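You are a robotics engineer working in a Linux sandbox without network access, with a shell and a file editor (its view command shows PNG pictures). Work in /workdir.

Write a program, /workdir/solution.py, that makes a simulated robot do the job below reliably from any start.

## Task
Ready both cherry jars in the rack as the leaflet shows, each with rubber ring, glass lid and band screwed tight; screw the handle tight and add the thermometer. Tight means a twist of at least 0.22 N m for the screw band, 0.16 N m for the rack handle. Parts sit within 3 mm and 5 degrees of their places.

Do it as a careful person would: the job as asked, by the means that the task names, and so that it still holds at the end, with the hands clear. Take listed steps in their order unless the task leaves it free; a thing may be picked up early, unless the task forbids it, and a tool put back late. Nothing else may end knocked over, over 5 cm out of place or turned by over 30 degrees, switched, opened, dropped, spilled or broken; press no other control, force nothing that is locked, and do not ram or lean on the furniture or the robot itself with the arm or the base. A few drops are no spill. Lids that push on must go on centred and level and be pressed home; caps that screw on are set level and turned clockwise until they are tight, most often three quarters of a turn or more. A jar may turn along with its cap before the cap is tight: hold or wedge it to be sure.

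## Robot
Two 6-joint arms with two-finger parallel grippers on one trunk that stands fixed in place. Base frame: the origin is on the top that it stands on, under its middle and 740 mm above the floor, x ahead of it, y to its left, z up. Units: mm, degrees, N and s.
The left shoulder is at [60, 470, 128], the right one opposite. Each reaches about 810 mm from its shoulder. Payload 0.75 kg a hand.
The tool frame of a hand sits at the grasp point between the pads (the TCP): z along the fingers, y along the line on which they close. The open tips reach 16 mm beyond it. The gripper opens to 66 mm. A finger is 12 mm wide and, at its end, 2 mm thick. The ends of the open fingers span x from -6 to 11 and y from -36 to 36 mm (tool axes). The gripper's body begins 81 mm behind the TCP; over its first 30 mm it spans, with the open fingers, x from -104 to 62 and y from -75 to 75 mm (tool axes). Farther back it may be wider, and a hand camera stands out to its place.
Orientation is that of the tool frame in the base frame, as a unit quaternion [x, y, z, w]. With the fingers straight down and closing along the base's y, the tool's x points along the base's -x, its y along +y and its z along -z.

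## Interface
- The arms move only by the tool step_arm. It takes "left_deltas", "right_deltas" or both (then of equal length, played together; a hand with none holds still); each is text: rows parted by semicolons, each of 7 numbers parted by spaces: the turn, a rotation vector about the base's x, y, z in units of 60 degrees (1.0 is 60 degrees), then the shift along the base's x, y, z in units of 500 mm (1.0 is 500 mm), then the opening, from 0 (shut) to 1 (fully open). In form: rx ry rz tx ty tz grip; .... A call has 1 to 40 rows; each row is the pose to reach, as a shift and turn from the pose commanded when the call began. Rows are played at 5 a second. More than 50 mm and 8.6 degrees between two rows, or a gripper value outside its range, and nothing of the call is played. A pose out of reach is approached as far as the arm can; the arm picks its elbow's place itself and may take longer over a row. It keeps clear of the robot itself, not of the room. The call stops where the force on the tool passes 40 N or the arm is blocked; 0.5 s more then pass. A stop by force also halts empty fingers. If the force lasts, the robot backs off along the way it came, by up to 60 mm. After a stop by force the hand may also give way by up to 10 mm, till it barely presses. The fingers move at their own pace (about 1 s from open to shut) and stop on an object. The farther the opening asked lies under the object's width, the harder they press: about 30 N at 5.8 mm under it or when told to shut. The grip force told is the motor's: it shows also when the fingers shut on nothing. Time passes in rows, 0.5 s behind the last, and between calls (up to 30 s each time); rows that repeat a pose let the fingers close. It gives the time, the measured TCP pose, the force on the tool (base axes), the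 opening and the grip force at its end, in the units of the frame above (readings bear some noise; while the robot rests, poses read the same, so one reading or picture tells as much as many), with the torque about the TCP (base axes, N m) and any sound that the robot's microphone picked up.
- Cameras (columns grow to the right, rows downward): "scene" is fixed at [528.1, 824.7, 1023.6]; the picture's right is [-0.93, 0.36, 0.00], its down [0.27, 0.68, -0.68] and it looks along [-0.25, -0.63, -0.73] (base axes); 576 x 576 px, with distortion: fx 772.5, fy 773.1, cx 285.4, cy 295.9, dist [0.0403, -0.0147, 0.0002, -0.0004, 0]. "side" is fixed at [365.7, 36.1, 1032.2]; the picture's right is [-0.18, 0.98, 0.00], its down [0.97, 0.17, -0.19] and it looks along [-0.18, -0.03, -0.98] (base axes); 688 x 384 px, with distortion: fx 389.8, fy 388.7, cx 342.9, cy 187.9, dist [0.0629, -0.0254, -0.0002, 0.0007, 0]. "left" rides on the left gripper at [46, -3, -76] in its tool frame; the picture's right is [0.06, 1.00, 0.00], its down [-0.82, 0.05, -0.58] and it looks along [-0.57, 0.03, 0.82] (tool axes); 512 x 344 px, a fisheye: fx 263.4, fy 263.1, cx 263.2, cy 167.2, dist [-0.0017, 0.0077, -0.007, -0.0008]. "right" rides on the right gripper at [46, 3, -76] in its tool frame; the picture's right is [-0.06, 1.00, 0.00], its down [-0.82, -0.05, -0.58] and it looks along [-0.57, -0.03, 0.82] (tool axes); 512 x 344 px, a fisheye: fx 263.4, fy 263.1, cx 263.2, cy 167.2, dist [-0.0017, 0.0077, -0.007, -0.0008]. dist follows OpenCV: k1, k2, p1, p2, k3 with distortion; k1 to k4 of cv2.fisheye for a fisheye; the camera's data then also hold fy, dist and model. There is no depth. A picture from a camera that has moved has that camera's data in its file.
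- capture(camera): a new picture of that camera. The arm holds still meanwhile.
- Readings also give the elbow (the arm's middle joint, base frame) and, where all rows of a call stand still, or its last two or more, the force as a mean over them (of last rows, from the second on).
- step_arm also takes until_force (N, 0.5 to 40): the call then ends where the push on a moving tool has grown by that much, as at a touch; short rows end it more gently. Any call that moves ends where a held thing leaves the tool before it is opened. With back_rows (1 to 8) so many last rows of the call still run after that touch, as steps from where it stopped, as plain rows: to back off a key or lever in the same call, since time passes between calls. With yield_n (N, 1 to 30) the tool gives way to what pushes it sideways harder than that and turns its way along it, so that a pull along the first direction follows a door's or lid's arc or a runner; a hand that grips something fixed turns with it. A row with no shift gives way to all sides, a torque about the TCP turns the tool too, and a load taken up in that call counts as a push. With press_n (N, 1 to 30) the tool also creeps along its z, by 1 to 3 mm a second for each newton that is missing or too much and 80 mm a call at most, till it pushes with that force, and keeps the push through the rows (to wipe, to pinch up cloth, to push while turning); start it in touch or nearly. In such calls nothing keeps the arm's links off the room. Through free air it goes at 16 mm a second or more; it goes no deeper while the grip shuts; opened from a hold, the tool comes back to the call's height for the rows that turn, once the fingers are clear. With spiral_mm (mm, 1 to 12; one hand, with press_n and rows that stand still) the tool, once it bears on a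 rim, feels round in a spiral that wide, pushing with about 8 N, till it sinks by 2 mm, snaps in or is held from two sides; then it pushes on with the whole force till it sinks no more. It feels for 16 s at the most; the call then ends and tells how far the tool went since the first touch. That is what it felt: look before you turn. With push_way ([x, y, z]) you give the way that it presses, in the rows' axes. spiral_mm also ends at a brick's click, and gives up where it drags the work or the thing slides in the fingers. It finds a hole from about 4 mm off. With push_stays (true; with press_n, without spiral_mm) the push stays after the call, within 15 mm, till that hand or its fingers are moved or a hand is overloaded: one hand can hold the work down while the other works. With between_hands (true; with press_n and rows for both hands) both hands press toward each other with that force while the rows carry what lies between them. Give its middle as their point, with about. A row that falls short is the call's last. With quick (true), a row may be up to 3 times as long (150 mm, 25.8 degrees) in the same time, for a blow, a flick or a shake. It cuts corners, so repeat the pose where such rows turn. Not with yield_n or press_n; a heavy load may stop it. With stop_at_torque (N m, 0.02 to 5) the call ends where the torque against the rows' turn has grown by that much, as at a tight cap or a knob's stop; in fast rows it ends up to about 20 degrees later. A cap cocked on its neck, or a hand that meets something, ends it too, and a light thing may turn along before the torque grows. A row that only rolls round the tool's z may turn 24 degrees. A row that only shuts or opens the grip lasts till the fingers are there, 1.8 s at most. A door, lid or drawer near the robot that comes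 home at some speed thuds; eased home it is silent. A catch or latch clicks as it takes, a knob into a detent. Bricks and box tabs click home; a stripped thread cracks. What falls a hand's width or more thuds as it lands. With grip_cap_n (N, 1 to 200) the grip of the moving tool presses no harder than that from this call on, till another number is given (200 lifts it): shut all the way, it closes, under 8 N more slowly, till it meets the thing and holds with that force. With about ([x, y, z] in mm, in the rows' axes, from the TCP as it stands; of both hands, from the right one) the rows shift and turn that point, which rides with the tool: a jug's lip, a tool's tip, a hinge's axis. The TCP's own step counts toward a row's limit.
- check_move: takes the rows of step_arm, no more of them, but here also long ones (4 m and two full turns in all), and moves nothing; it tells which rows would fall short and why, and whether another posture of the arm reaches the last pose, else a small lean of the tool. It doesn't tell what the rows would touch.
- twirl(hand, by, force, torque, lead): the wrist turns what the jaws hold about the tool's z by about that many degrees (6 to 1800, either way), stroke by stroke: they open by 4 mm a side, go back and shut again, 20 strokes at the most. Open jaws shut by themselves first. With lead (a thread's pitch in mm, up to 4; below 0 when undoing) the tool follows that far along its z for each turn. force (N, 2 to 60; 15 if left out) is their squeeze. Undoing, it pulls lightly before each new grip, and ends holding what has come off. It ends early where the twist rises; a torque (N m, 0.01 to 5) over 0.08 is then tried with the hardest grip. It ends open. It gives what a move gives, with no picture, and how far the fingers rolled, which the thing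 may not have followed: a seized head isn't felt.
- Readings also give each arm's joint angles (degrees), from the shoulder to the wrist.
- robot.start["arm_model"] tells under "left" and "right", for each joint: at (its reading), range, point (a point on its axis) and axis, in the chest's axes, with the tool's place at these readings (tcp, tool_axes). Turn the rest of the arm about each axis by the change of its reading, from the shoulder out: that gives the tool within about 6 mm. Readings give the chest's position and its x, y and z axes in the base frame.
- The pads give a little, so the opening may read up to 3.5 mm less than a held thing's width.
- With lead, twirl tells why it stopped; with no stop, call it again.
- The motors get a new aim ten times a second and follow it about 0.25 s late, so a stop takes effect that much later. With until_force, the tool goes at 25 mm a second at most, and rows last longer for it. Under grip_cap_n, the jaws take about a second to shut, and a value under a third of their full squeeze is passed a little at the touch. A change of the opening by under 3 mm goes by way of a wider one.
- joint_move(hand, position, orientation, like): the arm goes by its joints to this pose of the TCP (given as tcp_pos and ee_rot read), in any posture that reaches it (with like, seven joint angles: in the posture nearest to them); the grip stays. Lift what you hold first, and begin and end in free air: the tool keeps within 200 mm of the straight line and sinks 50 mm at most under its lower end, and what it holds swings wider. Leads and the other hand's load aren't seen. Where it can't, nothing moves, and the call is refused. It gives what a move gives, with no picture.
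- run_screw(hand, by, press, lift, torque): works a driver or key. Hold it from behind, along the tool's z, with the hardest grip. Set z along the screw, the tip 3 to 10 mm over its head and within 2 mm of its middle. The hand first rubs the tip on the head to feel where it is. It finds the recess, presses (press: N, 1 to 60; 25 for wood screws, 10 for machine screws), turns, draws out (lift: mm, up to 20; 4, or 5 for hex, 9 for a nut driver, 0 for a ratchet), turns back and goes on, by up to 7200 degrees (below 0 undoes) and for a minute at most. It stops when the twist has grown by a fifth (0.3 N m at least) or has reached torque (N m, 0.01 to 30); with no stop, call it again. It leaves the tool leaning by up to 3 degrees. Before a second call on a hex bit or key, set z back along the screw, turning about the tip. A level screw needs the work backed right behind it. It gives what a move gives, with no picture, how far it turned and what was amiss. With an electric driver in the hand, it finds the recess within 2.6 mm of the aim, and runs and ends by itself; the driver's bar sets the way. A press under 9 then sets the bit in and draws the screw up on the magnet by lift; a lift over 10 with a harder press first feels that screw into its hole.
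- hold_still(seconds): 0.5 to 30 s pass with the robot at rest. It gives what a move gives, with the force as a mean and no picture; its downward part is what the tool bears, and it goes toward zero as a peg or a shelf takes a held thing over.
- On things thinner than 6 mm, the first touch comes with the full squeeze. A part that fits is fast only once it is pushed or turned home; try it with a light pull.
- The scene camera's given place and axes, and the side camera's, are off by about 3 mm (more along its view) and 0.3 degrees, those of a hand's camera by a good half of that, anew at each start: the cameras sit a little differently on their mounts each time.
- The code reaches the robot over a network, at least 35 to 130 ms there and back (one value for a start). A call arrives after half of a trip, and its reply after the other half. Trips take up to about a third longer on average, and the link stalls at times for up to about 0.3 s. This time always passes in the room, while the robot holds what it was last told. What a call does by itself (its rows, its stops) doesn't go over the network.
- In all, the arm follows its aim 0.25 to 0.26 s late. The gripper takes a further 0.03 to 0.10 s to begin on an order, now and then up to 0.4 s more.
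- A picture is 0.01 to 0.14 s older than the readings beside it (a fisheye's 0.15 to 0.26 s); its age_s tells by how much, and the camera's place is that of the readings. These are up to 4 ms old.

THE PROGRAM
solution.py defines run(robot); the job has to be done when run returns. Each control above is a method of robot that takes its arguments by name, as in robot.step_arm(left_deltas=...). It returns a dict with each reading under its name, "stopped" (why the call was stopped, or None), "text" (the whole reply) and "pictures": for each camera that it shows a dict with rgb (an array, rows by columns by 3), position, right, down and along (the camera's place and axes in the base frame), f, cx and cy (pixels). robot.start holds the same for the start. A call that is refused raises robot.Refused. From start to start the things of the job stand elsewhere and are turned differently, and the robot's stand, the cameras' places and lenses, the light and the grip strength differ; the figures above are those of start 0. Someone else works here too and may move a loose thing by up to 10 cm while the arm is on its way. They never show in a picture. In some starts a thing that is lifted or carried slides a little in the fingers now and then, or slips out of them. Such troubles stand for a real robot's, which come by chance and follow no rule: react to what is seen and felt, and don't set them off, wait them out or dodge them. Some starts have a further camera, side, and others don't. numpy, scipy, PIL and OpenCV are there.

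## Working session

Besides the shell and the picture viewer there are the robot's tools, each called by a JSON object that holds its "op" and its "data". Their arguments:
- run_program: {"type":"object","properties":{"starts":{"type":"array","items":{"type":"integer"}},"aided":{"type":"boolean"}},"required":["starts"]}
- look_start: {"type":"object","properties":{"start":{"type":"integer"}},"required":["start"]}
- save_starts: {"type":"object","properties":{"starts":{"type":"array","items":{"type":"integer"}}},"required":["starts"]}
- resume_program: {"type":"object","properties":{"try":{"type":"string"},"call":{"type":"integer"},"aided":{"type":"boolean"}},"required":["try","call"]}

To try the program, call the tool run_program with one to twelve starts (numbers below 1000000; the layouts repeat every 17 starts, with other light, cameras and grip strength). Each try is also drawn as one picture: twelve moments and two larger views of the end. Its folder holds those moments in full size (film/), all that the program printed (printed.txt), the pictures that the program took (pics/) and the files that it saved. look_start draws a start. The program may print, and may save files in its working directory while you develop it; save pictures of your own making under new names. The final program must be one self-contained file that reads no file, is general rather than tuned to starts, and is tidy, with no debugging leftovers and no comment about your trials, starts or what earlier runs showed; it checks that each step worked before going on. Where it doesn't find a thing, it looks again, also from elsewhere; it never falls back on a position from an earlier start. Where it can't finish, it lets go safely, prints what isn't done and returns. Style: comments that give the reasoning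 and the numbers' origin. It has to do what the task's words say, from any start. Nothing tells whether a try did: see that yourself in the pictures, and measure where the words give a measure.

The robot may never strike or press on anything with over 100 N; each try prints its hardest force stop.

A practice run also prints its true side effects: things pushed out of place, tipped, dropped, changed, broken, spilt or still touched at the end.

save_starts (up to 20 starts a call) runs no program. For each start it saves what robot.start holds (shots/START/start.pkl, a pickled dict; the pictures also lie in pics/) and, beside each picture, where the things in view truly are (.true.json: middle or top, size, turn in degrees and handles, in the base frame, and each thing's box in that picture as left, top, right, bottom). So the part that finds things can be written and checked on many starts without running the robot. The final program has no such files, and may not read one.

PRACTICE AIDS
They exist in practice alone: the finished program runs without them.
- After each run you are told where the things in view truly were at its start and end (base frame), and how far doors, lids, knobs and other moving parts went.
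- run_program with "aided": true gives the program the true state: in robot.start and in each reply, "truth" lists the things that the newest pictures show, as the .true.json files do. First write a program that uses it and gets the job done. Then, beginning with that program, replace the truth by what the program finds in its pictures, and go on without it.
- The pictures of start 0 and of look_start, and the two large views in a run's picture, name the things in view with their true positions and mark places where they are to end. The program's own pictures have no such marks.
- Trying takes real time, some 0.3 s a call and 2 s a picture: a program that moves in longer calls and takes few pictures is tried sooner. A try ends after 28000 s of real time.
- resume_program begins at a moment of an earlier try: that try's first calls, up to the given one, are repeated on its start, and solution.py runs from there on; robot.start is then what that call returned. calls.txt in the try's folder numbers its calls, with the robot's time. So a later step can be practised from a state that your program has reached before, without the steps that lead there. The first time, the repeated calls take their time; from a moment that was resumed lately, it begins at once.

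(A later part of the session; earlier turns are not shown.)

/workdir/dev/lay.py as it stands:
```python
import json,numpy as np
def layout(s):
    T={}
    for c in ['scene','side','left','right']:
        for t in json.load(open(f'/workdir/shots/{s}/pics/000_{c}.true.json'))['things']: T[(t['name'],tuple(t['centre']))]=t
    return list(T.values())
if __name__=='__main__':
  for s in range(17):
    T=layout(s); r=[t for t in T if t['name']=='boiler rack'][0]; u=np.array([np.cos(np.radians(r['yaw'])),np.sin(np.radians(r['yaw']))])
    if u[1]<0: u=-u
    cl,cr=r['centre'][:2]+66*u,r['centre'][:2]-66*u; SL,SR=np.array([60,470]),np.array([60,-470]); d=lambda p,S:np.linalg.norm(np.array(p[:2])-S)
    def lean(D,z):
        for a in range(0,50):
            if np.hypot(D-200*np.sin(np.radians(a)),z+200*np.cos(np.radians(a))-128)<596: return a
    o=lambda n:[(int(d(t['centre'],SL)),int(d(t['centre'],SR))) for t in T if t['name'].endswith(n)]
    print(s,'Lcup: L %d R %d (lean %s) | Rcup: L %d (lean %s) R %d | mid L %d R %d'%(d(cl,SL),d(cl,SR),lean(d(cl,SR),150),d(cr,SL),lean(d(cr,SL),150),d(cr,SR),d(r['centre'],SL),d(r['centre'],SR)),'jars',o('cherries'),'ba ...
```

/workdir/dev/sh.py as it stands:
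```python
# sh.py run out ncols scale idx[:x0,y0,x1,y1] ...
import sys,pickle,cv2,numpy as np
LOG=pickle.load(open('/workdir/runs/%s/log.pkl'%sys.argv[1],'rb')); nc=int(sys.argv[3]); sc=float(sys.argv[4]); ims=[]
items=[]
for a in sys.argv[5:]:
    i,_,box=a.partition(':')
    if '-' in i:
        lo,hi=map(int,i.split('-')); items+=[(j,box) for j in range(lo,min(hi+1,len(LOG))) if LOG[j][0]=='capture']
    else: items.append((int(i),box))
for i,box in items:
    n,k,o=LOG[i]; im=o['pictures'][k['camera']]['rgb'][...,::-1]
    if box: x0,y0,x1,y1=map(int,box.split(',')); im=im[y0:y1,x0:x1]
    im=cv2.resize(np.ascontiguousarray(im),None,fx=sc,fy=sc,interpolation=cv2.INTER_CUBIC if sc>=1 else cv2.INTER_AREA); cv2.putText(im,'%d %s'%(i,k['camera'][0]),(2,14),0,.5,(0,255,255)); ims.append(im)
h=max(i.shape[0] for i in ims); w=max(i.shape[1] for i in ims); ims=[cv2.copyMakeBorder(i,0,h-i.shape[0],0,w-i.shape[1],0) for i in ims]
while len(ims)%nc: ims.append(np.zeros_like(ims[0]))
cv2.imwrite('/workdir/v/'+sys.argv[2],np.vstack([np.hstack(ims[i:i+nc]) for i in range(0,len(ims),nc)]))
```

```bash
cd /workdir && cp solution.py /tmp/sol_dry.py && (timeout 560 python3 dev/fake.py =====,fetch 0 1 3 4 5 6 7 8 9 10 11 12 13 14 15 16 > v/dry.txt 2>&1 &)
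```

```text
(no output)
```

{"op": "run_program", "data": {"starts": [2], "aided": true}}

```text
start 2: the program ran to its end; ended at 1186 s after 685 calls; force stops 0; side effects: none; picture: runs/009_start2/film.png
truly, at the start (base frame, mm): boiler rack middle [186.0, -18.0, 22.0], turned 91.0 degrees; open jar of cherries middle [92.0, -213.0, 53.0], turned 92.0 degrees; rubber ring middle [280.0, -291.0, 18.0], turned 71.0 degrees; glass lid middle [324.0, 61.0, 6.0], turned 115.0 degrees; open jar of cherries middle [181.0, -301.0, 53.0], turned 117.0 degrees; rubber ring middle [306.0, -215.0, 18.0], turned 71.0 degrees; glass lid middle [343.0, 183.0, 6.0], turned 65.0 degrees; bottling thermometer middle [61.0, 310.0, 82.0], turned 72.0 degrees; screw band middle [158.0, 179.0, 14.0], turned 86.0 degrees; screw band middle [242.0, 204.0, 14.0], turned 119.0 degrees; rack handle middle [37.0, 234.0, 88.0], turned 72.0 degrees; ring board middle [293.0, -253.0, 8.0], turned 71.0 degrees; handle holder middle [49.0, 272.0, 20.0], turned 72.0 degrees
truly, at the end (base frame, mm): boiler rack middle [186.0, -10.0, 22.0], turned 91.0 degrees; open jar of cherries middle [188.0, -77.0, 61.0], turned -25.0 degrees; rubber ring middle [187.0, -77.0, 106.0], turned 36.0 degrees; glass lid middle [188.0, -76.0, 114.0], turned -3.0 degrees; open jar of cherries middle [185.0, 56.0, 61.0], turned 15.0 degrees; rubber ring middle [185.0, 56.0, 106.0], turned 11.0 degrees; glass lid middle [185.0, 56.0, 114.0], turned -92.0 degrees; bottling thermometer middle [61.0, 310.0, 82.0], turned 72.0 degrees; screw band middle [51.0, 58.0, 14.0], turned 76.0 degrees; screw band middle [188.0, -77.0, 112.0], turned 175.0 degrees; rack handle middle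 [186.0, -10.0, 99.0], turned -62.0 degrees; ring board middle [292.0, -254.0, 8.0], turned 71.0 degrees; handle holder middle [49.0, 272.0, 20.0], turned 72.0 degrees; leaflet middle [-174.0, -33.0, 133.0], turned 88.0 degrees
Traceback (most recent call last):
  File "solution.py", line 1253, in run
    job.work()
    ~~~~~~~~^^
  File "solution.py", line 1229, in work
    self.move(arm, seat + 48 * UP - axes @ hold_for(kind, lean_of(axes)).foot, axes)
    ~~~~~~~~~^^^^^^^^^^^^^^^^^^^^^^^^^^^^^^^^^^^^^^^^^^^^^^^^^^^^^^^^^^^^^^^^^^^^^^^
  File "solution.py", line 930, in move
    travel(arm, p, axes, self.obstacles(), least_height)
    ~~~~~~^^^^^^^^^^^^^^^^^^^^^^^^^^^^^^^^^^^^^^^^^^^^^^
  File "solution.py", line 843, in travel
    legs = route(arm, p, axes, cloud, pace, least_height)
  File "solution.py", line 836, in route
    raise Trouble("the %s arm finds no free way" % arm.side)
<run_path>.Trouble: the left arm finds no free way
```

```bash
cd /workdir; grep -v "   lower" runs/009_start2/dev.txt | cut -c1-420
```

```text
5 left [143.98 123.33 238.14] (array([190.43,  -8.95,   1.56]), 12)
8 left [241.18  23.48 228.03] (array([192.96,  -8.07,   1.57]), 11)
11 left [207.85  46.22 220.04] (array([191.78,  -9.01,   1.57]), 14)
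14 left [151.9  143.08 234.3 ] (array([190.16,  -6.23,   1.56]), 10)
17 left [151.36  33.73 220.04] (array([191.67, -11.76,   1.56]), 14)
20 left [130.7   -1.18 228.03] (array([194.25, -13.11,   1.56]), 14)
20 rack [185.52 -19.33] 90.56 [0.21 0.19 0.21 0.28 0.14 0.09]
40 right [ 154.38 -141.47  238.14] (array([204.39, -29.75,   1.56]), 12)
43 right [125.75 -26.76 228.03] (array([203.56, -22.76,   1.55]), 14)
46 right [146.21 -61.79 220.04] (array([202.38, -28.19,   1.56]), 14)
49 right [ 146.11 -171.14  234.3 ] (array([201.33, -30.19,   1.57]), 8)
52 right [202.63 -74.61 220.04] (array([202.58, -26.1 ,   1.55]), 12)
55 right [236.08 -52.05 228.03] (array([199.52, -29.66,   1.54]), 11)
55 rack [190.77 -17.1 ] 91.18 [0.21 0.19 0.22 0.28 0.14 0.1  0.32 0.13 0.15 0.25 0.22 0.2 ]
73 right [158.06 -28.07 168.14] (array([190.24, -17.31,   1.59]), 13)
76 right [159.66 -64.47 148.43] (array([190.5 , -17.34,   1.59]), 12)
79 right [190.   -29.83 143.8 ] None
82 right [197.4  -73.38 148.43] (array([190.46, -17.37,   1.59]), 9)
85 right [216.62 -39.94 168.14] (array([190.73, -17.2 ,   1.59]), 12)
85 rack [189.84 -16.36] 91.06 [0.21 0.2  0.23 0.29 0.15 0.1  0.32 0.16 0.17 0.27 0.2  0.23 0.21 0.2  0.28 0.19]
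92 left [216.15   5.96 168.14] (array([190.42, -16.46,   1.59]), 14)
95 left [197.6   39.78 148.43] (array([190.22, -16.33,   1.59]), 8)
98 left [189.33  -3.61 143.8 ] None
101 left [159.7   31.64 148.43] (array([190.12, -16.33,   1.59]), 12)
104 left [157.36  -4.73 168.14] (array([190.14, -16.33,   1.59]), 14)
104 rack [190.2  -16.98] 91.03 [0.21 0.25 0.18 0.28 0.18 0.12 0.33 0.18 0.17 0.28 0.19 0.22 0.22 0.21 0.31 0.2  0.32 0.19 0.12 0.16]
104 tube [np.int64(20), np.int64(0)]
104 glass lid [343.79 179.61  -0.7 ] 0.5 ('off', array([ 0.8, -3.4, -0.4]), [0.0, 13.0], 'tilt', 0)
104 glass lid [327.5   60.78   0.32] 2.5 ('off', array([ 3.5, -0.2,  0.6]), [0.0, 13.0], 'tilt', 0)
104 screw band [243.14 201.53  -0.08] 2.5 ('off', array([ 1.1, -2.5,  0.1]), [0.0, 29.0], 'tilt', 0)
104 screw band [158.07 177.85   1.09] 2.5 ('off', array([ 0.1, -1.2,  1.2]), [0.0, 29.0], 'tilt', 0)
104 thermometer [ 63.61 308.61   5.58] 2.5 ('off', array([ 2.6, -1.4, -0.4]), [6.0, 158.0], 'tilt', 0)
104 thermometer [286.71  -2.05   6.39] 0.88 ('off', array([ 225.7, -312. ,    0.4]), [6.0, 158.0], 'tilt', 0)
104 rack handle [ 37.47 232.65   4.77] 1.81 ('off', array([ 0.5, -1.3, -1.7]), [6.0, 169.0], 'tilt', 0)
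104 rack handle [123.07 -36.57   5.3 ] 0.67 ('off', array([  86.1, -270.6,   -1.2]), [6.0, 169.0], 'tilt', 0)
104 jar [  96.61 -212.89   -0.36] 2.5 ('off', array([ 4.6,  0.1, -0.4]), [0.0, 106.0], 'tilt', 0)
104 rubber ring [ 309.8  -214.11   19.38] 2.5 ('off', array([3.8, 0.9, 2.9]), [16.0, 20.0], 'tilt', 0)
104 rack handle [ 181.17 -197.24    1.82] 0.33 ('off', array([ 144.2, -431.2,   -4.7]), [6.0, 169.0], 'tilt', 0)
104 jar [ 186.68 -299.3    -1.23] 2.5 ('off', array([ 5.7,  1.7, -1.2]), [0.0, 106.0], 'tilt', 0)
104 rubber ring [ 284.38 -289.51   18.83] 2.5 ('off', array([4.4, 1.5, 2.3]), [16.0, 20.0], 'tilt', 0)
104 ===== jar right [189.01  49.01   8.  ] 76.03 0.0
111 cup (7, array([0.42, 0.08, 0.  ]))
111 fetch jar [  96.61 -212.89   -0.36] gap 37 heading 82 lean 0
117 close [  95.81 -212.62    0.93] 0.0 ('off', array([ 15.8, -75.6,   0.9]), [0.0, 106.0], 'tilt', 0)
117 fetch jar [ 186.68 -299.3    -1.23] gap 61 heading 53 lean 0
123 close [ 183.92 -300.21    0.69] 1.0 ('off', array([2.9, 0.8, 0.7]), [0.0, 106.0], 'tilt', 0)
134 gripped 47.0 [-0.26 -0.56 -0.26]
141 in hand [ 5.07 -0.11 97.85] [ 1.83 -0.11 -0.88] top [ 0.14  0.08 -0.87] tilt 1.84 0.97 ('off', array([ 4.5, -0.4,  1.2]), [40.0, 147.0], 'tilt', 1)
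166 inserted jar [0.86 0.21 0.85] ([185.0, 48.0, 61.0], [8.0, 114.0], 0, 139.0)
171 inspect jar [190.26  49.26   7.9 ] 1.0 ('off', array([ 5.1,  0.9, -0.1]), [8.0, 114.0], 'tilt', 0)
171 ===== jar right [191.39 -82.97   8.  ] 71.24 0.0
174 cup (7, array([-0.13, -0.4 ,  0.  ]))
174 fetch jar [  83.68 -132.71   -2.53] gap 47 heading 86 lean 0
180 close [  84.23 -135.99    0.72] 1.0 ('off', array([4.2, 1. , 0.7]), [0.0, 106.0], 'tilt', 0)
191 gripped 47.6 [ 0.23  0.7  -0.49]
197 in hand [ 5.01 -0.08 97.29] [ 1.29 -0.08 -1.22] top [ 0.17  0.11 -1.22] tilt 0.49 0.89 ('off', array([ 3.9, -0.6,  0.7]), [46.0, 153.0], 'tilt', 1)
222 inserted jar [0.48 2.16 1.32] ([188.0, -82.0, 61.0], [8.0, 115.0], 0, 72.0)
227 inspect jar [191.8  -81.29   8.24] 1.0 ('off', array([4.6, 0.6, 0.2]), [8.0, 114.0], 'tilt', 0)
227 ===== rubber ring right [189.01  49.01 104.  ] 76.03 0.0
230 inspect jar [190.02  48.66   8.08] 1.0 ('off', array([4.9, 0.6, 0.1]), [8.0, 114.0], 'tilt', 0)
230 fetch rubber ring [ 307.56 -215.9    18.93] gap 40 heading 46 lean 0
238 close [ 308.53 -214.77   17.48] 0.55 ('off', array([2.5, 0.2, 1. ]), [16.0, 20.0], 'tilt', 0)
245 gripped 46.7 [ 0.08 -0.09  0.16]
251 in hand [ 2.64  0.04 13.49] [-1.44  0.04 -0.67] top [-1.32 -0.02 -0.67] tilt 2.29 0.51 ('off', array([ 5.1,  1.3, -0.1]), [136.0, 142.0], 'tilt', 1)
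269 inserted rubber ring [0.12 0.7  2.5 ] ([186.0, 48.0, 108.0], [106.0, 111.0], 0, 138.0)
274 inspect rubber ring [191.3   49.87 104.51] 0.54 ('off', array([4.3, 0.9, 0. ]), [104.0, 108.0], 'tilt', 0)
274 ===== rubber ring right [191.39 -82.97 104.  ] 71.24 0.0
279 inspect jar [191.57 -81.96   8.43] 1.0 ('off', array([4.5, 0.1, 0.4]), [8.0, 114.0], 'tilt', 0)
279 fetch rubber ring [ 281.94 -290.84   18.67] gap 100 heading 39 lean 0
287 close [ 282.16 -290.18   17.72] 0.59 ('off', array([2.2, 0.8, 1.2]), [16.0, 20.0], 'tilt', 0)
294 gripped 47.0 [-0.49 -0.08  0.11]
300 in hand [ 4.09  0.14 12.64] [ 0.58  0.14 -1.47] top [ 0.55  0.08 -1.47] tilt 1.11 0.56 ('off', array([4. , 0.9, 0.9]), [132.0, 137.0], 'tilt', 1)
316 inserted rubber ring [-1.15  1.01  3.53] ([187.0, -82.0, 108.0], [105.0, 112.0], 4, 133.0)
321 inspect rubber ring [192.4  -82.71 104.51] 0.53 ('off', array([4.4, 1.3, 0. ]), [104.0, 108.0], 'tilt', 0)
321 ===== glass lid left [191.39 -82.97 107.  ] -76.62 8.0
327 inspect rubber ring [192.21 -83.16 105.  ] 0.53 ('off', array([4.2, 0.8, 0.5]), [104.0, 108.0], 'tilt', 0)
327 fetch glass lid [327.5   60.78   0.32] gap 16 heading -57 lean 8
335 close [327.86  61.85   0.73] 1.0 ('off', array([3.9, 0.9, 1. ]), [0.0, 13.0], 'tilt', 0)
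349 gripped 46.7 [-0.42 -0.29 -2.62]
355 in hand [ 5.28  0.14 15.51] [ 0.72  0.14 -0.8 ] top [ 0.85  0.07 -0.82] tilt 0.67 0.89 ('off', array([4.3, 0.5, 0.7]), [132.0, 145.0], 'tilt', 0)
375 inserted glass lid [-0.09 -0.76  1.23] ([188.0, -84.0, 114.0], [108.0, 121.0], 0, 95.0)
380 inspect glass lid [191.89 -82.97 108.62] 0.65 ('off', array([3.8, 1.2, 0.9]), [108.0, 121.0], 'tilt', 0)
380 ===== glass lid left [189.01  49.01 107.  ] -72.95 0.0
383 inspect rubber ring [190.31  48.73 105.35] 0.53 ('off', array([ 3.3, -0.3,  0.8]), [104.0, 108.0], 'tilt', 0)
383 fetch glass lid [343.79 179.61  -0.7 ] gap 47 heading -46 lean 0
391 close [346.01 183.59   1.28] 1.0 ('off', array([3. , 0.6, 1.5]), [0.0, 13.0], 'tilt', 0)
399 gripped 46.7 [-0.37 -0.54  0.11]
405 in hand [ 3.42  0.1  18.41] [-0.21  0.1  -0.7 ] top [-0.17  0.13 -0.7 ] tilt 0.7 0.86 ('off', array([4. , 0.2, 1.2]), [133.0, 146.0], 'tilt', 1)
422 inserted glass lid [ 0.53 -1.98 -1.56] ([187.0, 47.0, 114.0], [108.0, 121.0], 0, 37.0)
427 inspect glass lid [189.83  45.07 101.76] 0.44 ('off', array([ 6.8, -2.7, -6. ]), [108.0, 121.0], 'tilt', 0)
427 ===== screw band left [191.39 -82.97 102.  ] -76.62 8.0
430 inspect glass lid [191.65 -82.15 109.58] 0.65 ('off', array([3.6, 2.1, 1.8]), [108.0, 121.0], 'tilt', 0)
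430 fetch screw band [243.14 201.53  -0.08] gap 22 heading -26 lean 8
438 close [245.77 204.31   1.9 ] 0.85 ('off', array([3.8, 0.3, 2.1]), [0.0, 29.0], 'tilt', 0)
447 gripped 53.4 [0.18 0.48 0.26]
453 in hand [ 4.16  0.74 23.26] [ 0.84  0.74 -0.81] top [ 0.44 -0.11 -0.74] tilt 2.49 0.65 ('off', array([4.4, 1.9, 0.8]), [128.0, 158.0], 'tilt', 1)
481 inserted screw band [ 0.54  0.09 -0.61] ([188.0, -84.0, 115.0], [100.0, 129.0], 1, 108.0)
481 before screw r rack [186, -17, 22] y91.0 t0 | erries [187, -84, 61] y72.0 t1 | r ring [188, -84, 106] y133.0 t1 | ss lid [188, -84, 115] y95.0 t1 | erries [184, 48, 61] y141.0 t0 | r ring [184, 48, 106] y139.0 t0 | ss lid [183, 48, 114] y35.0 t0 | w band [158, 179, 14] y86.0 t0 | w band [188, -84, 115] y108.0 t1
482 TEXT the arm has no room for the strokes ['fingers rolled: 164.0', 'strokes: 5', 'stopped: the arm has no room for the strokes']
482 twirl 
right_finger_force: 0.0
right_joint angles: [6.2, -29.5, 0.0, 109.9, -2.2, 99.7, 8.1]
right_elbow: [-36.0, -479.8, 418.2]
chest position: [-0.1, -0.0, 128.0]
chest axes: [[1.0, 0.0, 0.0], [0.0, 1.0, 0.0], [0.0, 0.0, 1.0]]
fingers rolled: 164.0
strokes: 5
stopped: the arm has no room for the strokes [194.88 -88.59 108.78] r rack [186, -18, 22] y91.0 t0 | erries [187, -82, 61] y23.0 t0 | r ring [187, -82, 106] y85.0 t0 | ss lid [187, -82, 114] y46.0 t0 | erries [184, 48, 61] y141.0 t0 | r ring [184, 48, 106] y139.0 t0 | ss lid [183, 48, 114] y35.0 t0 | w band [158, 179, 14] y86.0 t0 | w band [187, -82, 113] y-54.0 t0
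483 TEXT the grip shut on nothing ['fingers rolled: 140.0', 'strokes: 3', 'stopped: the grip shut on nothing']
483 twirl ening: 65.8
right_finger_force: 0.0
right_joint angles: [6.2, -29.5, 0.0, 109.9, -2.2, 99.7, 8.1]
right_elbow: [-36.0, -479.8, 418.2]
chest position: [-0.1, -0.0, 128.0]
chest axes: [[1.0, 0.0, 0.0], [0.0, 1.0, 0.0], [0.0, 0.0, 1.0]]
fingers rolled: 140.0
strokes: 3
stopped: the grip shut on nothing [202.05 -84.75 117.88] r rack [186, -18, 22] y91.0 t0 | erries [185, -89, 64] y-24.0 t8 | r ring [182, -95, 109] y37.0 t8 | ss lid [182, -96, 117] y-2.0 t8 | erries [184, 48, 61] y141.0 t0 | r ring [184, 48, 106] y139.0 t0 | ss lid [183, 48, 114] y35.0 t0 | w band [158, 179, 14] y86.0 t0 | w band [182, -96, 115] y176.0 t8
488 inspect screw band [197.71 -90.78 108.76] 0.33 ('off', array([ 8.8, -1.8, 10.2]), [98.0, 126.0], 'tilt', 0)
488 ===== screw band left [189.01  49.01 102.  ] -72.95 0.0
492 inspect glass lid [190.67  44.43  99.83] 0.44 ('off', array([ 7.7, -3.3, -7.9]), [108.0, 121.0], 'tilt', 0)
492 fetch screw band [158.07 177.85   1.09] gap 25 heading -31 lean 0
500 close [160.74 179.26   2.06] 0.74 ('off', array([2.7, 0.3, 2.2]), [0.0, 29.0], 'tilt', 0)
510 gripped 53.1 [-0.24  0.37 -0.01]
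516 in hand [ 1.61  0.26 23.19] [ 1.35  0.26 -0.8 ] top [ 0.83  0.11 -0.79] tilt 1.4 0.62 ('off', array([3.9, 1.7, 1.8]), [134.0, 163.0], 'tilt', 1)
547 inserted screw band [ 0.07 -2.2   7.17] ([187.0, 41.0, 124.0], [94.0, 154.0], 28, 48.0)
550 in hand [ 3.12 -0.09 22.25] [ 1.51 -0.34 -0.94] top [ 1.53 -0.25 -0.94] tilt 2.47 0.06 ('off', array([2.9, 3.8, 0.7]), [117.0, 177.0], 'tilt', 28)
567 inserted screw band [-0.35 -1.24  8.19] ([188.0, 40.0, 124.0], [92.0, 156.0], 33, 46.0)
570 in hand [ 5.24 -0.54 21.06] [ 2.13 -0.45 -1.19] top [ 2.12 -0.41 -1.19] tilt 0.74 0.02 ('off', array([1.4, 6.1, 1.8]), [112.0, 178.0], 'tilt', 34)
589 inserted screw band [ 0.59 -2.44  7.89] ([190.0, 36.0, 123.0], [87.0, 158.0], 41, 44.0)
592 in hand [ 5.35 -0.3  19.84] [ 0.11  0.24 -1.22] top [ 0.05  0.26 -1.22] tilt 0.37 0.06 ('off', array([1.1, 6. , 2.4]), [108.0, 179.0], 'tilt', 42)
625 inserted screw band [-2.45  1.69 -7.  ] ([188.0, 33.0, 121.0], [82.0, 159.0], 51, 40.0)
625 before screw r rack [186, -17, 22] y91.0 t0 | erries [187, -85, 61] y-26.0 t0 | r ring [186, -85, 106] y36.0 t0 | ss lid [187, -84, 114] y-3.0 t0 | erries [184, 51, 61] y140.0 t1 | r ring [183, 51, 106] y140.0 t1 | ss lid [183, 52, 115] y38.0 t1 | w band [188, 33, 121] y40.0 t51 | w band [187, -85, 112] y175.0 t0
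626 TEXT the arm has no room for the strokes ['fingers rolled: 153.0', 'strokes: 5', 'stopped: the arm has no room for the strokes']
626 twirl 
right_finger_force: 0.0
right_joint angles: [6.2, -29.5, 0.0, 109.9, -2.2, 99.7, 8.1]
right_elbow: [-36.0, -479.8, 418.2]
chest position: [-0.1, -0.0, 128.0]
chest axes: [[1.0, 0.0, 0.0], [0.0, 1.0, 0.0], [0.0, 0.0, 1.0]]
fingers rolled: 153.0
strokes: 5
stopped: the arm has no room for the strokes [189.8   50.78  90.39] r rack [186, -17, 22] y91.0 t0 | erries [187, -85, 61] y-26.0 t0 | r ring [186, -85, 106] y36.0 t0 | ss lid [187, -85, 114] y-3.0 t0 | erries [186, 49, 61] y22.0 t1 | r ring [187, 50, 106] y21.0 t1 | ss lid [187, 49, 115] y-82.0 t1 | w band [51, 58, 14] y76.0 t0 | w band [187, -85, 112] y175.0 t0
627 TEXT None ['fingers rolled: 360.0', 'strokes: 4']
627 twirl ue: [-0.02, -0.02, -0.01]
right_opening: 65.8
right_finger_force: 0.0
right_joint angles: [6.2, -29.5, 0.0, 109.9, -2.2, 99.7, 8.1]
right_elbow: [-36.0, -479.8, 418.2]
chest position: [-0.1, -0.0, 128.0]
chest axes: [[1.0, 0.0, 0.0], [0.0, 1.0, 0.0], [0.0, 0.0, 1.0]]
fingers rolled: 360.0
strokes: 4 [183.66  54.91 100.15] r rack [185, -17, 22] y92.0 t0 | erries [186, -84, 61] y-25.0 t0 | r ring [186, -85, 106] y36.0 t0 | ss lid [187, -84, 114] y-3.0 t0 | erries [184, 50, 61] y15.0 t0 | r ring [184, 50, 106] y12.0 t0 | ss lid [184, 50, 114] y-91.0 t0 | w band [51, 58, 14] y76.0 t0 | w band [186, -84, 112] y175.0 t0
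632 inspect screw band [184.03  53.63  98.77] 0.21 ('off', array([132.9,  -3.7,  98.9]), [0.0, 29.0], 'tilt', 0)
632 ===== rack handle left [190.2  -16.98  11.  ] -75.02 0.0
635 tube [0.54 1.59 0.01] 1.0
635 fetch rack handle [ 37.47 232.65   4.77] gap 57 heading -95 lean 0
641 close [ 40.59 233.8    5.93] 1.0 ('off', array([ 3.6, -0.2, -0.6]), [6.0, 169.0], 'tilt', 0)
652 gripped 30.7 [-0.91  0.77 -0.83]
659 in hand [ -0.56   1.34 153.25] [-0.15  1.34 -0.92] top [ 0.02 -0.21 -0.91] tilt 0.61 0.77 ('off', array([ 4.3, -0.1, -0. ]), [36.0, 199.0], 'tilt', 0)
678 inserted rack handle [-1.01  2.12  6.04] ([186.0, -11.0, 99.0], [17.0, 180.0], 0, 92.0)
678 before screw r rack [186, -11, 22] y91.0 t0 | erries [187, -79, 61] y-25.0 t0 | r ring [187, -79, 106] y36.0 t0 | ss lid [187, -78, 114] y-3.0 t0 | erries [184, 55, 61] y15.0 t0 | r ring [185, 55, 106] y11.0 t0 | ss lid [185, 55, 114] y-91.0 t0 | w band [51, 58, 14] y76.0 t0 | w band [187, -79, 112] y175.0 t0 | handle [186, -11, 99] y92.0 t0
679 TEXT None ['fingers rolled: 158.0', 'strokes: 5']
679 twirl que: [0.02, -0.02, -0.01]
right_opening: 65.8
right_finger_force: 0.1
right_joint angles: [6.2, -29.5, 0.0, 109.9, -2.2, 99.7, 8.1]
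right_elbow: [-36.0, -479.8, 418.2]
chest position: [-0.1, -0.0, 128.0]
chest axes: [[1.0, 0.0, 0.0], [0.0, 1.0, 0.0], [0.0, 0.0, 1.0]]
fingers rolled: 158.0
strokes: 5 [188.01 -14.28  17.6 ] r rack [186, -10, 22] y91.0 t0 | erries [188, -77, 61] y-25.0 t0 | r ring [187, -77, 106] y36.0 t0 | ss lid [188, -76, 114] y-3.0 t0 | erries [185, 56, 61] y15.0 t0 | r ring [186, 56, 106] y11.0 t0 | ss lid [186, 56, 114] y-92.0 t0 | w band [51, 58, 14] y76.0 t0 | w band [188, -77, 112] y175.0 t0 | handle [186, -10, 99] y-62.0 t0
680 TEXT the force on the tool changed by as much as was asked; the commanded pose is now the measured one ['stopped: the force on the tool changed by as much as was asked; the commanded pose is now the measured one', 'fingers rolled: 2.0', 'strokes: 2']
680 twirl 0, 109.9, -2.2, 99.7, 8.1]
right_elbow: [-36.0, -479.8, 418.2]
chest position: [-0.1, -0.0, 128.0]
chest axes: [[1.0, 0.0, 0.0], [0.0, 1.0, 0.0], [0.0, 0.0, 1.0]]
stopped: the force on the tool changed by as much as was asked; the commanded pose is now the measured one
fingers rolled: 2.0
strokes: 2 [187.6  -10.85  37.47] r rack [186, -10, 22] y91.0 t0 | erries [188, -77, 61] y-25.0 t0 | r ring [187, -77, 106] y36.0 t0 | ss lid [188, -76, 114] y-3.0 t0 | erries [185, 56, 61] y15.0 t0 | r ring [185, 56, 106] y11.0 t0 | ss lid [185, 56, 114] y-92.0 t0 | w band [51, 58, 14] y76.0 t0 | w band [188, -77, 112] y175.0 t0 | handle [186, -10, 99] y-62.0 t0
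685 inspect rack handle [188.2   -8.28  19.1 ] 0.54 ('off', array([3.5, 0.2, 1.6]), [17.0, 180.0], 'tilt', 0)
685 ===== thermometer left [232.19 -16.22   8.  ] -190.49 0.0
```

View /workdir/runs/009_start2/film.png

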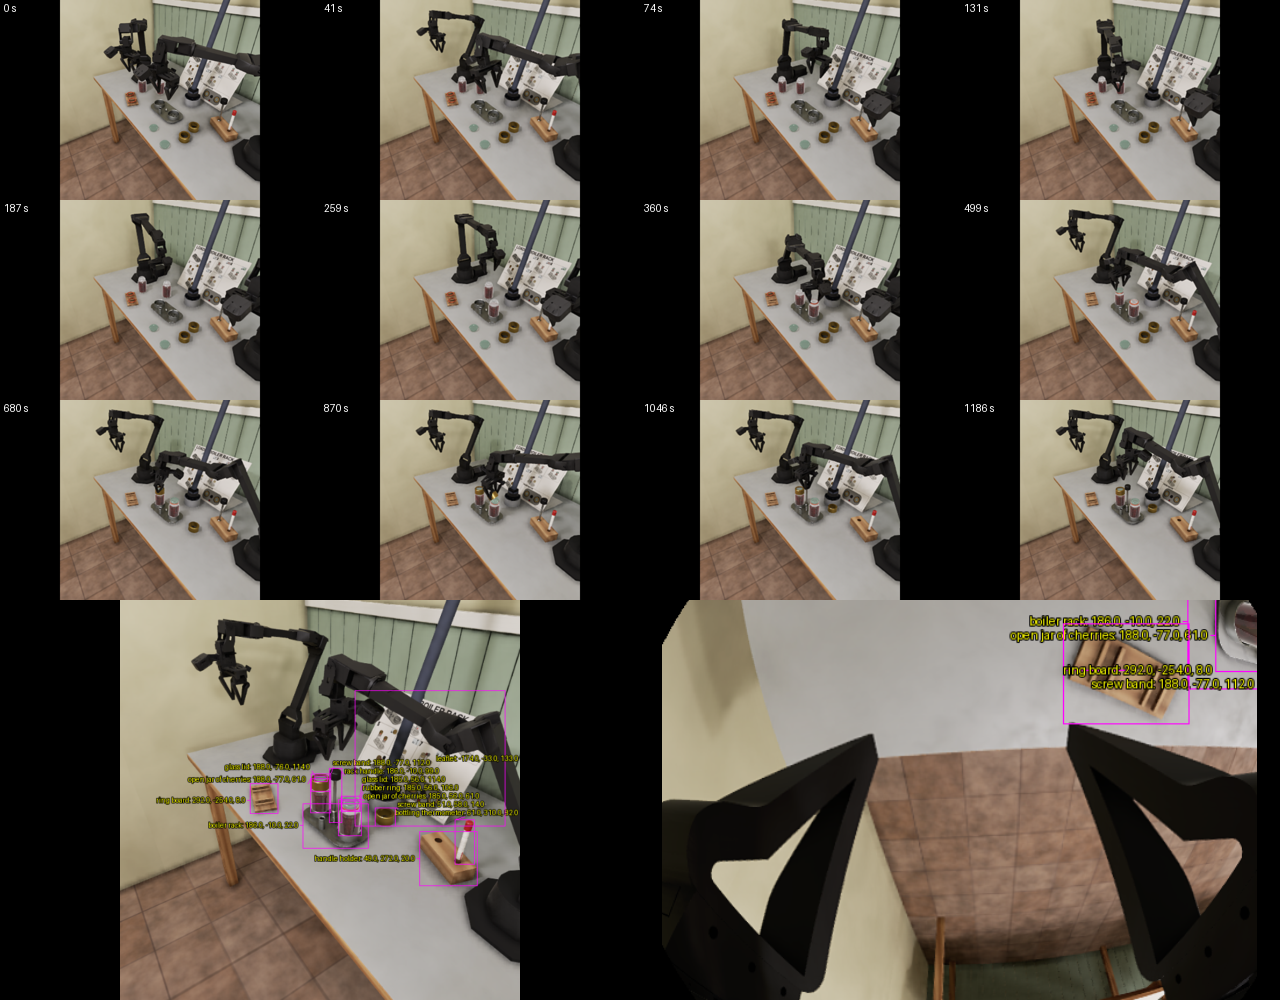

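```bash
cd /workdir && awk '$1>=141 && $1<=166 || $1>=453 && $1<=481 || $1>=659 && $1<=678 || $1>=516 && $1<=547' runs/009_start2/dev.txt | grep lower | cut -c1-100; cat v/dry.txt | grep -v "^fetch\|^=====" | tail -40; python3 dev/sh.py 009_start2 a.png 4 1.5 141:130,0,400,240 171:130,0,400,240 238:130,0,400,240 251:130,0,400,240 274:130,0,400,240 355:130,0,400,240 380:130,0,400,240 427:130,0,400,240 453:130,0,400,240 488:130,0,400,240 635:130,0,400,240 659:130,0,400,240
```

```text
143    lower [ 1.09 -1.19  2.89] owed 1.0 [ 3.  16.7 -0.8]
144    lower [ 1.13 -0.89  3.07] owed 2.0 [ 3.8 12.8 -0.6]
145    lower [ 0.94 -0.8   3.24] owed 3.0 [ 3.2 11.6 -1.6]
146    lower [ 0.14 -0.58  3.42] owed 4.0 [ 0.4 -0.6 -5.1]
147    lower [0.58 1.47 1.91] owed 3.2 [ 3.5 13.9 -0.9]
148    lower [-0.77  0.06 -2.05] owed 0.0 [ 3.2 15.7 -1.5]
149    lower [-0.85  0.09 -1.92] owed 0.0 [ 2.1  9.9 -2.3]
150    lower [-0.74  0.22 -1.64] owed 0.0 [ 1.4  3.6 -3.3]
151    lower [-0.82  0.18 -1.27] owed 0.0 [ 1.7  8.9 -2.1]
152    lower [-0.72  0.19 -1.04] owed 0.0 [ 2.   9.  -3.2]
153    lower [-0.35  0.12 -0.76] owed 0.0 [ 1.6  7.3 -2.3]
154    lower [0.16 0.79 5.11] owed 0.0 [ 1.7 12.  -1.6]
155    lower [-0.25 -0.76  1.61] owed 0.0 [ 2.6 13.6 -0.5]
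156    lower [-0.25 -0.99 -0.47] owed 0.0 [ 2.8 14.1 -1.3]
157    lower [ 0.07 -0.81 17.46] owed 0.3 [ 1.3 11.6 -0.4]
158    lower [-0.31 -1.04 12.42] owed 0.0 [ 2.9 14.1 -1.9]
159    lower [ 0.01 -0.89 11.96] owed 1.9 [ 2.2 11.1 -0.6]
160    lower [-0.17 -0.78  7.95] owed 0.0 [ 3.3 13.3 -1. ]
161    lower [-0.   -0.78  5.94] owed 0.0 [ 2.4  8.1 -2.7]
162    lower [ 0.1  -0.71  3.98] owed 0.0 [ 2.5 11.6  1.4]
163    lower [0.46 0.27 3.75] owed 2.4 [ 2.5 12.8  3.2]
164    lower [0.8  1.06 3.77] owed 5.4 [ 3.  12.6  3.8]
165    lower [1.11 1.49 3.63] owed 8.1 [ 2.2 10.   4.2]
455    lower [0.23 0.08 8.55] owed 1.1 [  3.8 -17.3   3.4]
456    lower [ 0.34 -0.32  5.82] owed 0.0 [  4.  -15.6   3.4]
457    lower [0.41 0.8  0.53] owed 0.0 [  4.2 -16.7   3.2]
458    lower [ 0.4   0.81 -0.14] owed 0.0 [  3.8 -17.    3.9]
459    lower [0.39 0.69 0.25] owed 0.0 [ 0.1  0.  -2.6]
460    lower [0.21 0.59 0.62] owed 0.3 [ 0.9 -1.5 -2.2]
461    lower [0.14 0.52 1.08] owed 1.0 [ 1.2 -3.9 -1.3]
462    lower [-0.59  0.13  1.75] owed 2.3 [ 0.6 -3.3 -0.2]
463    lower [-0.32 -1.45  1.92] owed 4.4 [  2.8 -10.7   2.2]
464    lower [-0.4  -1.31 -0.29] owed 0.0 [  3.5 -13.8   2.7]
465    lower [-0.54  0.26 -4.85] owed 0.0 [  4.1 -16.6   3. ]
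466    lower [-0.55  0.39 -4.78] owed 0.0 [  3.  -15.8   2.2]
467    lower [-0.46  0.5  -4.45] owed 0.0 [  2.  -10.5   1.4]
468    lower [ 0.06  0.68 -4.36] owed 0.0 [ 1.4 -1.2 -2.1]
469    lower [ 0.16  0.17 -2.96] owed 0.0 [-1.3  6.4 -5.3]
470    lower [0.26 0.09 4.41] owed 2.5 [ 0.8 -3.5 -0.3]
471    lower [ 0.6  -0.89  2.85] owed 1.1 [  3.2 -13.2   2.5]
472    lower [ 0.53  0.18 -3.84] owed 0.0 [  3.4 -15.6   3.6]
473    lower [ 0.45  0.13 10.84] owed 0.0 [  2.3 -14.5   2.4]
474    lower [0.45 0.28 8.26] owed 0.0 [  4.  -14.9   2.8]
475    lower [0.47 0.48 4.16] owed 0.0 [  5.  -15.4   2.2]
476    lower [0.31 0.16 2.89] owed 0.0 [  2.7 -14.3   3.3]
477    lower [0.46 0.33 2.46] owed 1.9 [  3.9 -14.1   5.1]
478    lower [0.6  0.01 2.39] owed 4.7 [  4.1 -13.7   5.3]
479    lower [0.56 0.04 2.35] owed 7.5 [  3.5 -13.7   8. ]
480    lower [ 0.7  -0.56  2.42] owed 10.3 [ 1.7 -9.1  7. ]
518    lower [-0.1   0.83  6.83] owed 0.0 [  3.  -10.9   1.9]
519    lower [ 0.37 -0.38  5.39] owed 0.0 [ 2.3 -9.5  1.9]
520    lower [ 0.5  -0.32  2.74] owed 0.0 [ 2.5 -9.5  2.3]
521    lower [ 0.35  1.07 -0.25] owed 0.0 [ 2.  -9.1  2.3]
522    lower [ 0.34  1.1  -0.24] owed 0.0 [ 1.9 -7.1  1.8]
523    lower [ 0.19  1.08 -0.16] owed 0.0 [ 0.7 -1.7 -0.5]
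524    lower [-0.53  0.63 -0.16] owed 0.0 [ 0.4 -0.1 -2.2]
525    lower [-0.48  0.45  0.16] owed 0.0 [ 0.7  0.8 -1.8]
526    lower [-0.67  0.18  0.62] owed 0.2 [-0.9  3.9 -3.1]
527    lower [-0.57 -0.17  0.93] owed 0.9 [-1.4  3.1 -3.2]
528    lower [ 0.35 -0.08  1.32] owed 2.1 [-0.7  3.  -1.4]
529    lower [ 0.48 -1.09  1.31] owed 3.6 [-1.   0.5  0. ]
530    lower [ 0.86 -1.66  1.25] owed 4.5 [ 1.7 -5.5  2.8]
531    lower [ 0.73 -1.13 -0.07] owed 2.2 [ 2.3 -7.5  5. ]
532    lower [ 0.67 -1.17 -0.83] owed 0.3 [ 2.6 -8.8  4.8]
533    lower [ 0.55 -0.43 -1.56] owed 0.0 [  2.9 -10.2   4.8]
534    lower [ 0.35 -0.12 -1.77] owed 0.0 [ 2.8 -9.3  5.8]
535    lower [-0.14  0.09  4.23] owed 0.0 [ 3.4 -9.6  6.1]
536    lower [-1.3   0.62  1.68] owed 0.0 [ 0.9 -7.8  5.2]
537    lower [-1.27  0.51  1.56] owed 1.7 [ 1.2 -5.1  5.9]
538    lower [-1.15 -0.14  0.88] owed 1.9 [-0.3 -4.9  4.5]
539    lower [-0.94 -0.31 -0.02] owed 0.7 [-0.4 -3.9  4.7]
540    lower [-0.88 -0.49 14.25] owed 0.0 [ 2.  -5.9  7.7]
541    lower [-0.85 -0.86 13.71] owed 1.7 [ 0.9 -7.4 11.2]
542    lower [-0.6  -1.48 12.77] owed 2.3 [ 0.9 -6.5 13.3]
543    lower [-0.37 -1.97 12.23] owed 4.0 [ 0.9 -7.2 14.3]
544    lower [-0.28 -2.28 11.69] owed 5.6 [ 1.5 -7.9 15.9]
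545    lower [-0.22 -2.15 11.04] owed 7.0 [ 0.8 -7.5 17.1]
546    lower [-0.   -2.44 10.38] owed 8.3 [ 0.6 -7.2 17. ]
661    lower [0.08 1.16 5.9 ] owed 0.0 [  4.2 -15.3   2.8]
662    lower [0.33 0.48 3.98] owed 0.0 [  3.7 -14.4   1.7]
663    lower [ 0.84 -0.77  2.14] owed 0.0 [  4.  -14.3   3.1]
664    lower [ 0.37  1.14 -1.59] owed 0.0 [  3.9 -15.    4.1]
665    lower [-0.13  1.02 -1.5 ] owed 0.0 [ 2.5 -8.1 -0.1]
666    lower [-0.11  0.94 -1.09] owed 0.0 [ 1.  -1.  -3.7]
667    lower [-0.11 -0.39  0.81] owed 0.0 [-0.6  4.4 -5.8]
668    lower [-0.07 -0.7   1.12] owed 1.0 [ 3.  -5.8  0.5]
669    lower [ 0.06 -1.27  0.81] owed 1.2 [  2.7 -12.6   1.9]
670    lower [-0.27 -0.72 -0.24] owed 0.0 [  4.  -12.6   2.3]
671    lower [-0.39 -0.   -1.14] owed 0.0 [  2.4 -13.4   2.6]
672    lower [-0.76 -0.32  2.15] owed 0.0 [  3.1 -14.5   3.7]
673    lower [-0.78 -1.4   2.08] owed 2.3 [  2.6 -13.1   4.1]
674    lower [-1.45 -1.19 -2.12] owed 0.0 [  2.2 -16.1   4.1]
675    lower [-1.51 -2.35  8.83] owed 2.9 [  2.8 -16.3   5.3]
676    lower [-1.3  -3.53  8.84] owed 5.9 [  2.7 -18.5   6.3]
677    lower [-1.31 -4.17  9.  ] owed 8.9 [  2.1 -19.9   7.5]
start 0 calls 471 rows 2026 pics 82 17s
start 1 calls 466 rows 1973 pics 82 13s
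start 3 calls 469 rows 1977 pics 82 11s
start 4 calls 470 rows 1972 pics 82 17s
start 5 calls 469 rows 1991 pics 82 13s
start 6 calls 485 rows 2073 pics 82 11s
start 7 calls 464 rows 1910 pics 80 13s
start 8 calls 465 rows 1983 pics 82 14s
start 9 calls 465 rows 1977 pics 82 21s
start 10 calls 465 rows 2054 pics 82 20s
start 11 calls 475 rows 2035 pics 82 16s
start 12 calls 473 rows 2047 pics 82 19s
start 13 calls 465 rows 1905 pics 75 23s
start 14 calls 474 rows 2035 pics 82 14s
start 15 calls 465 rows 1969 pics 82 9s
start 16 calls 473 rows 2041 pics 82 11s
```

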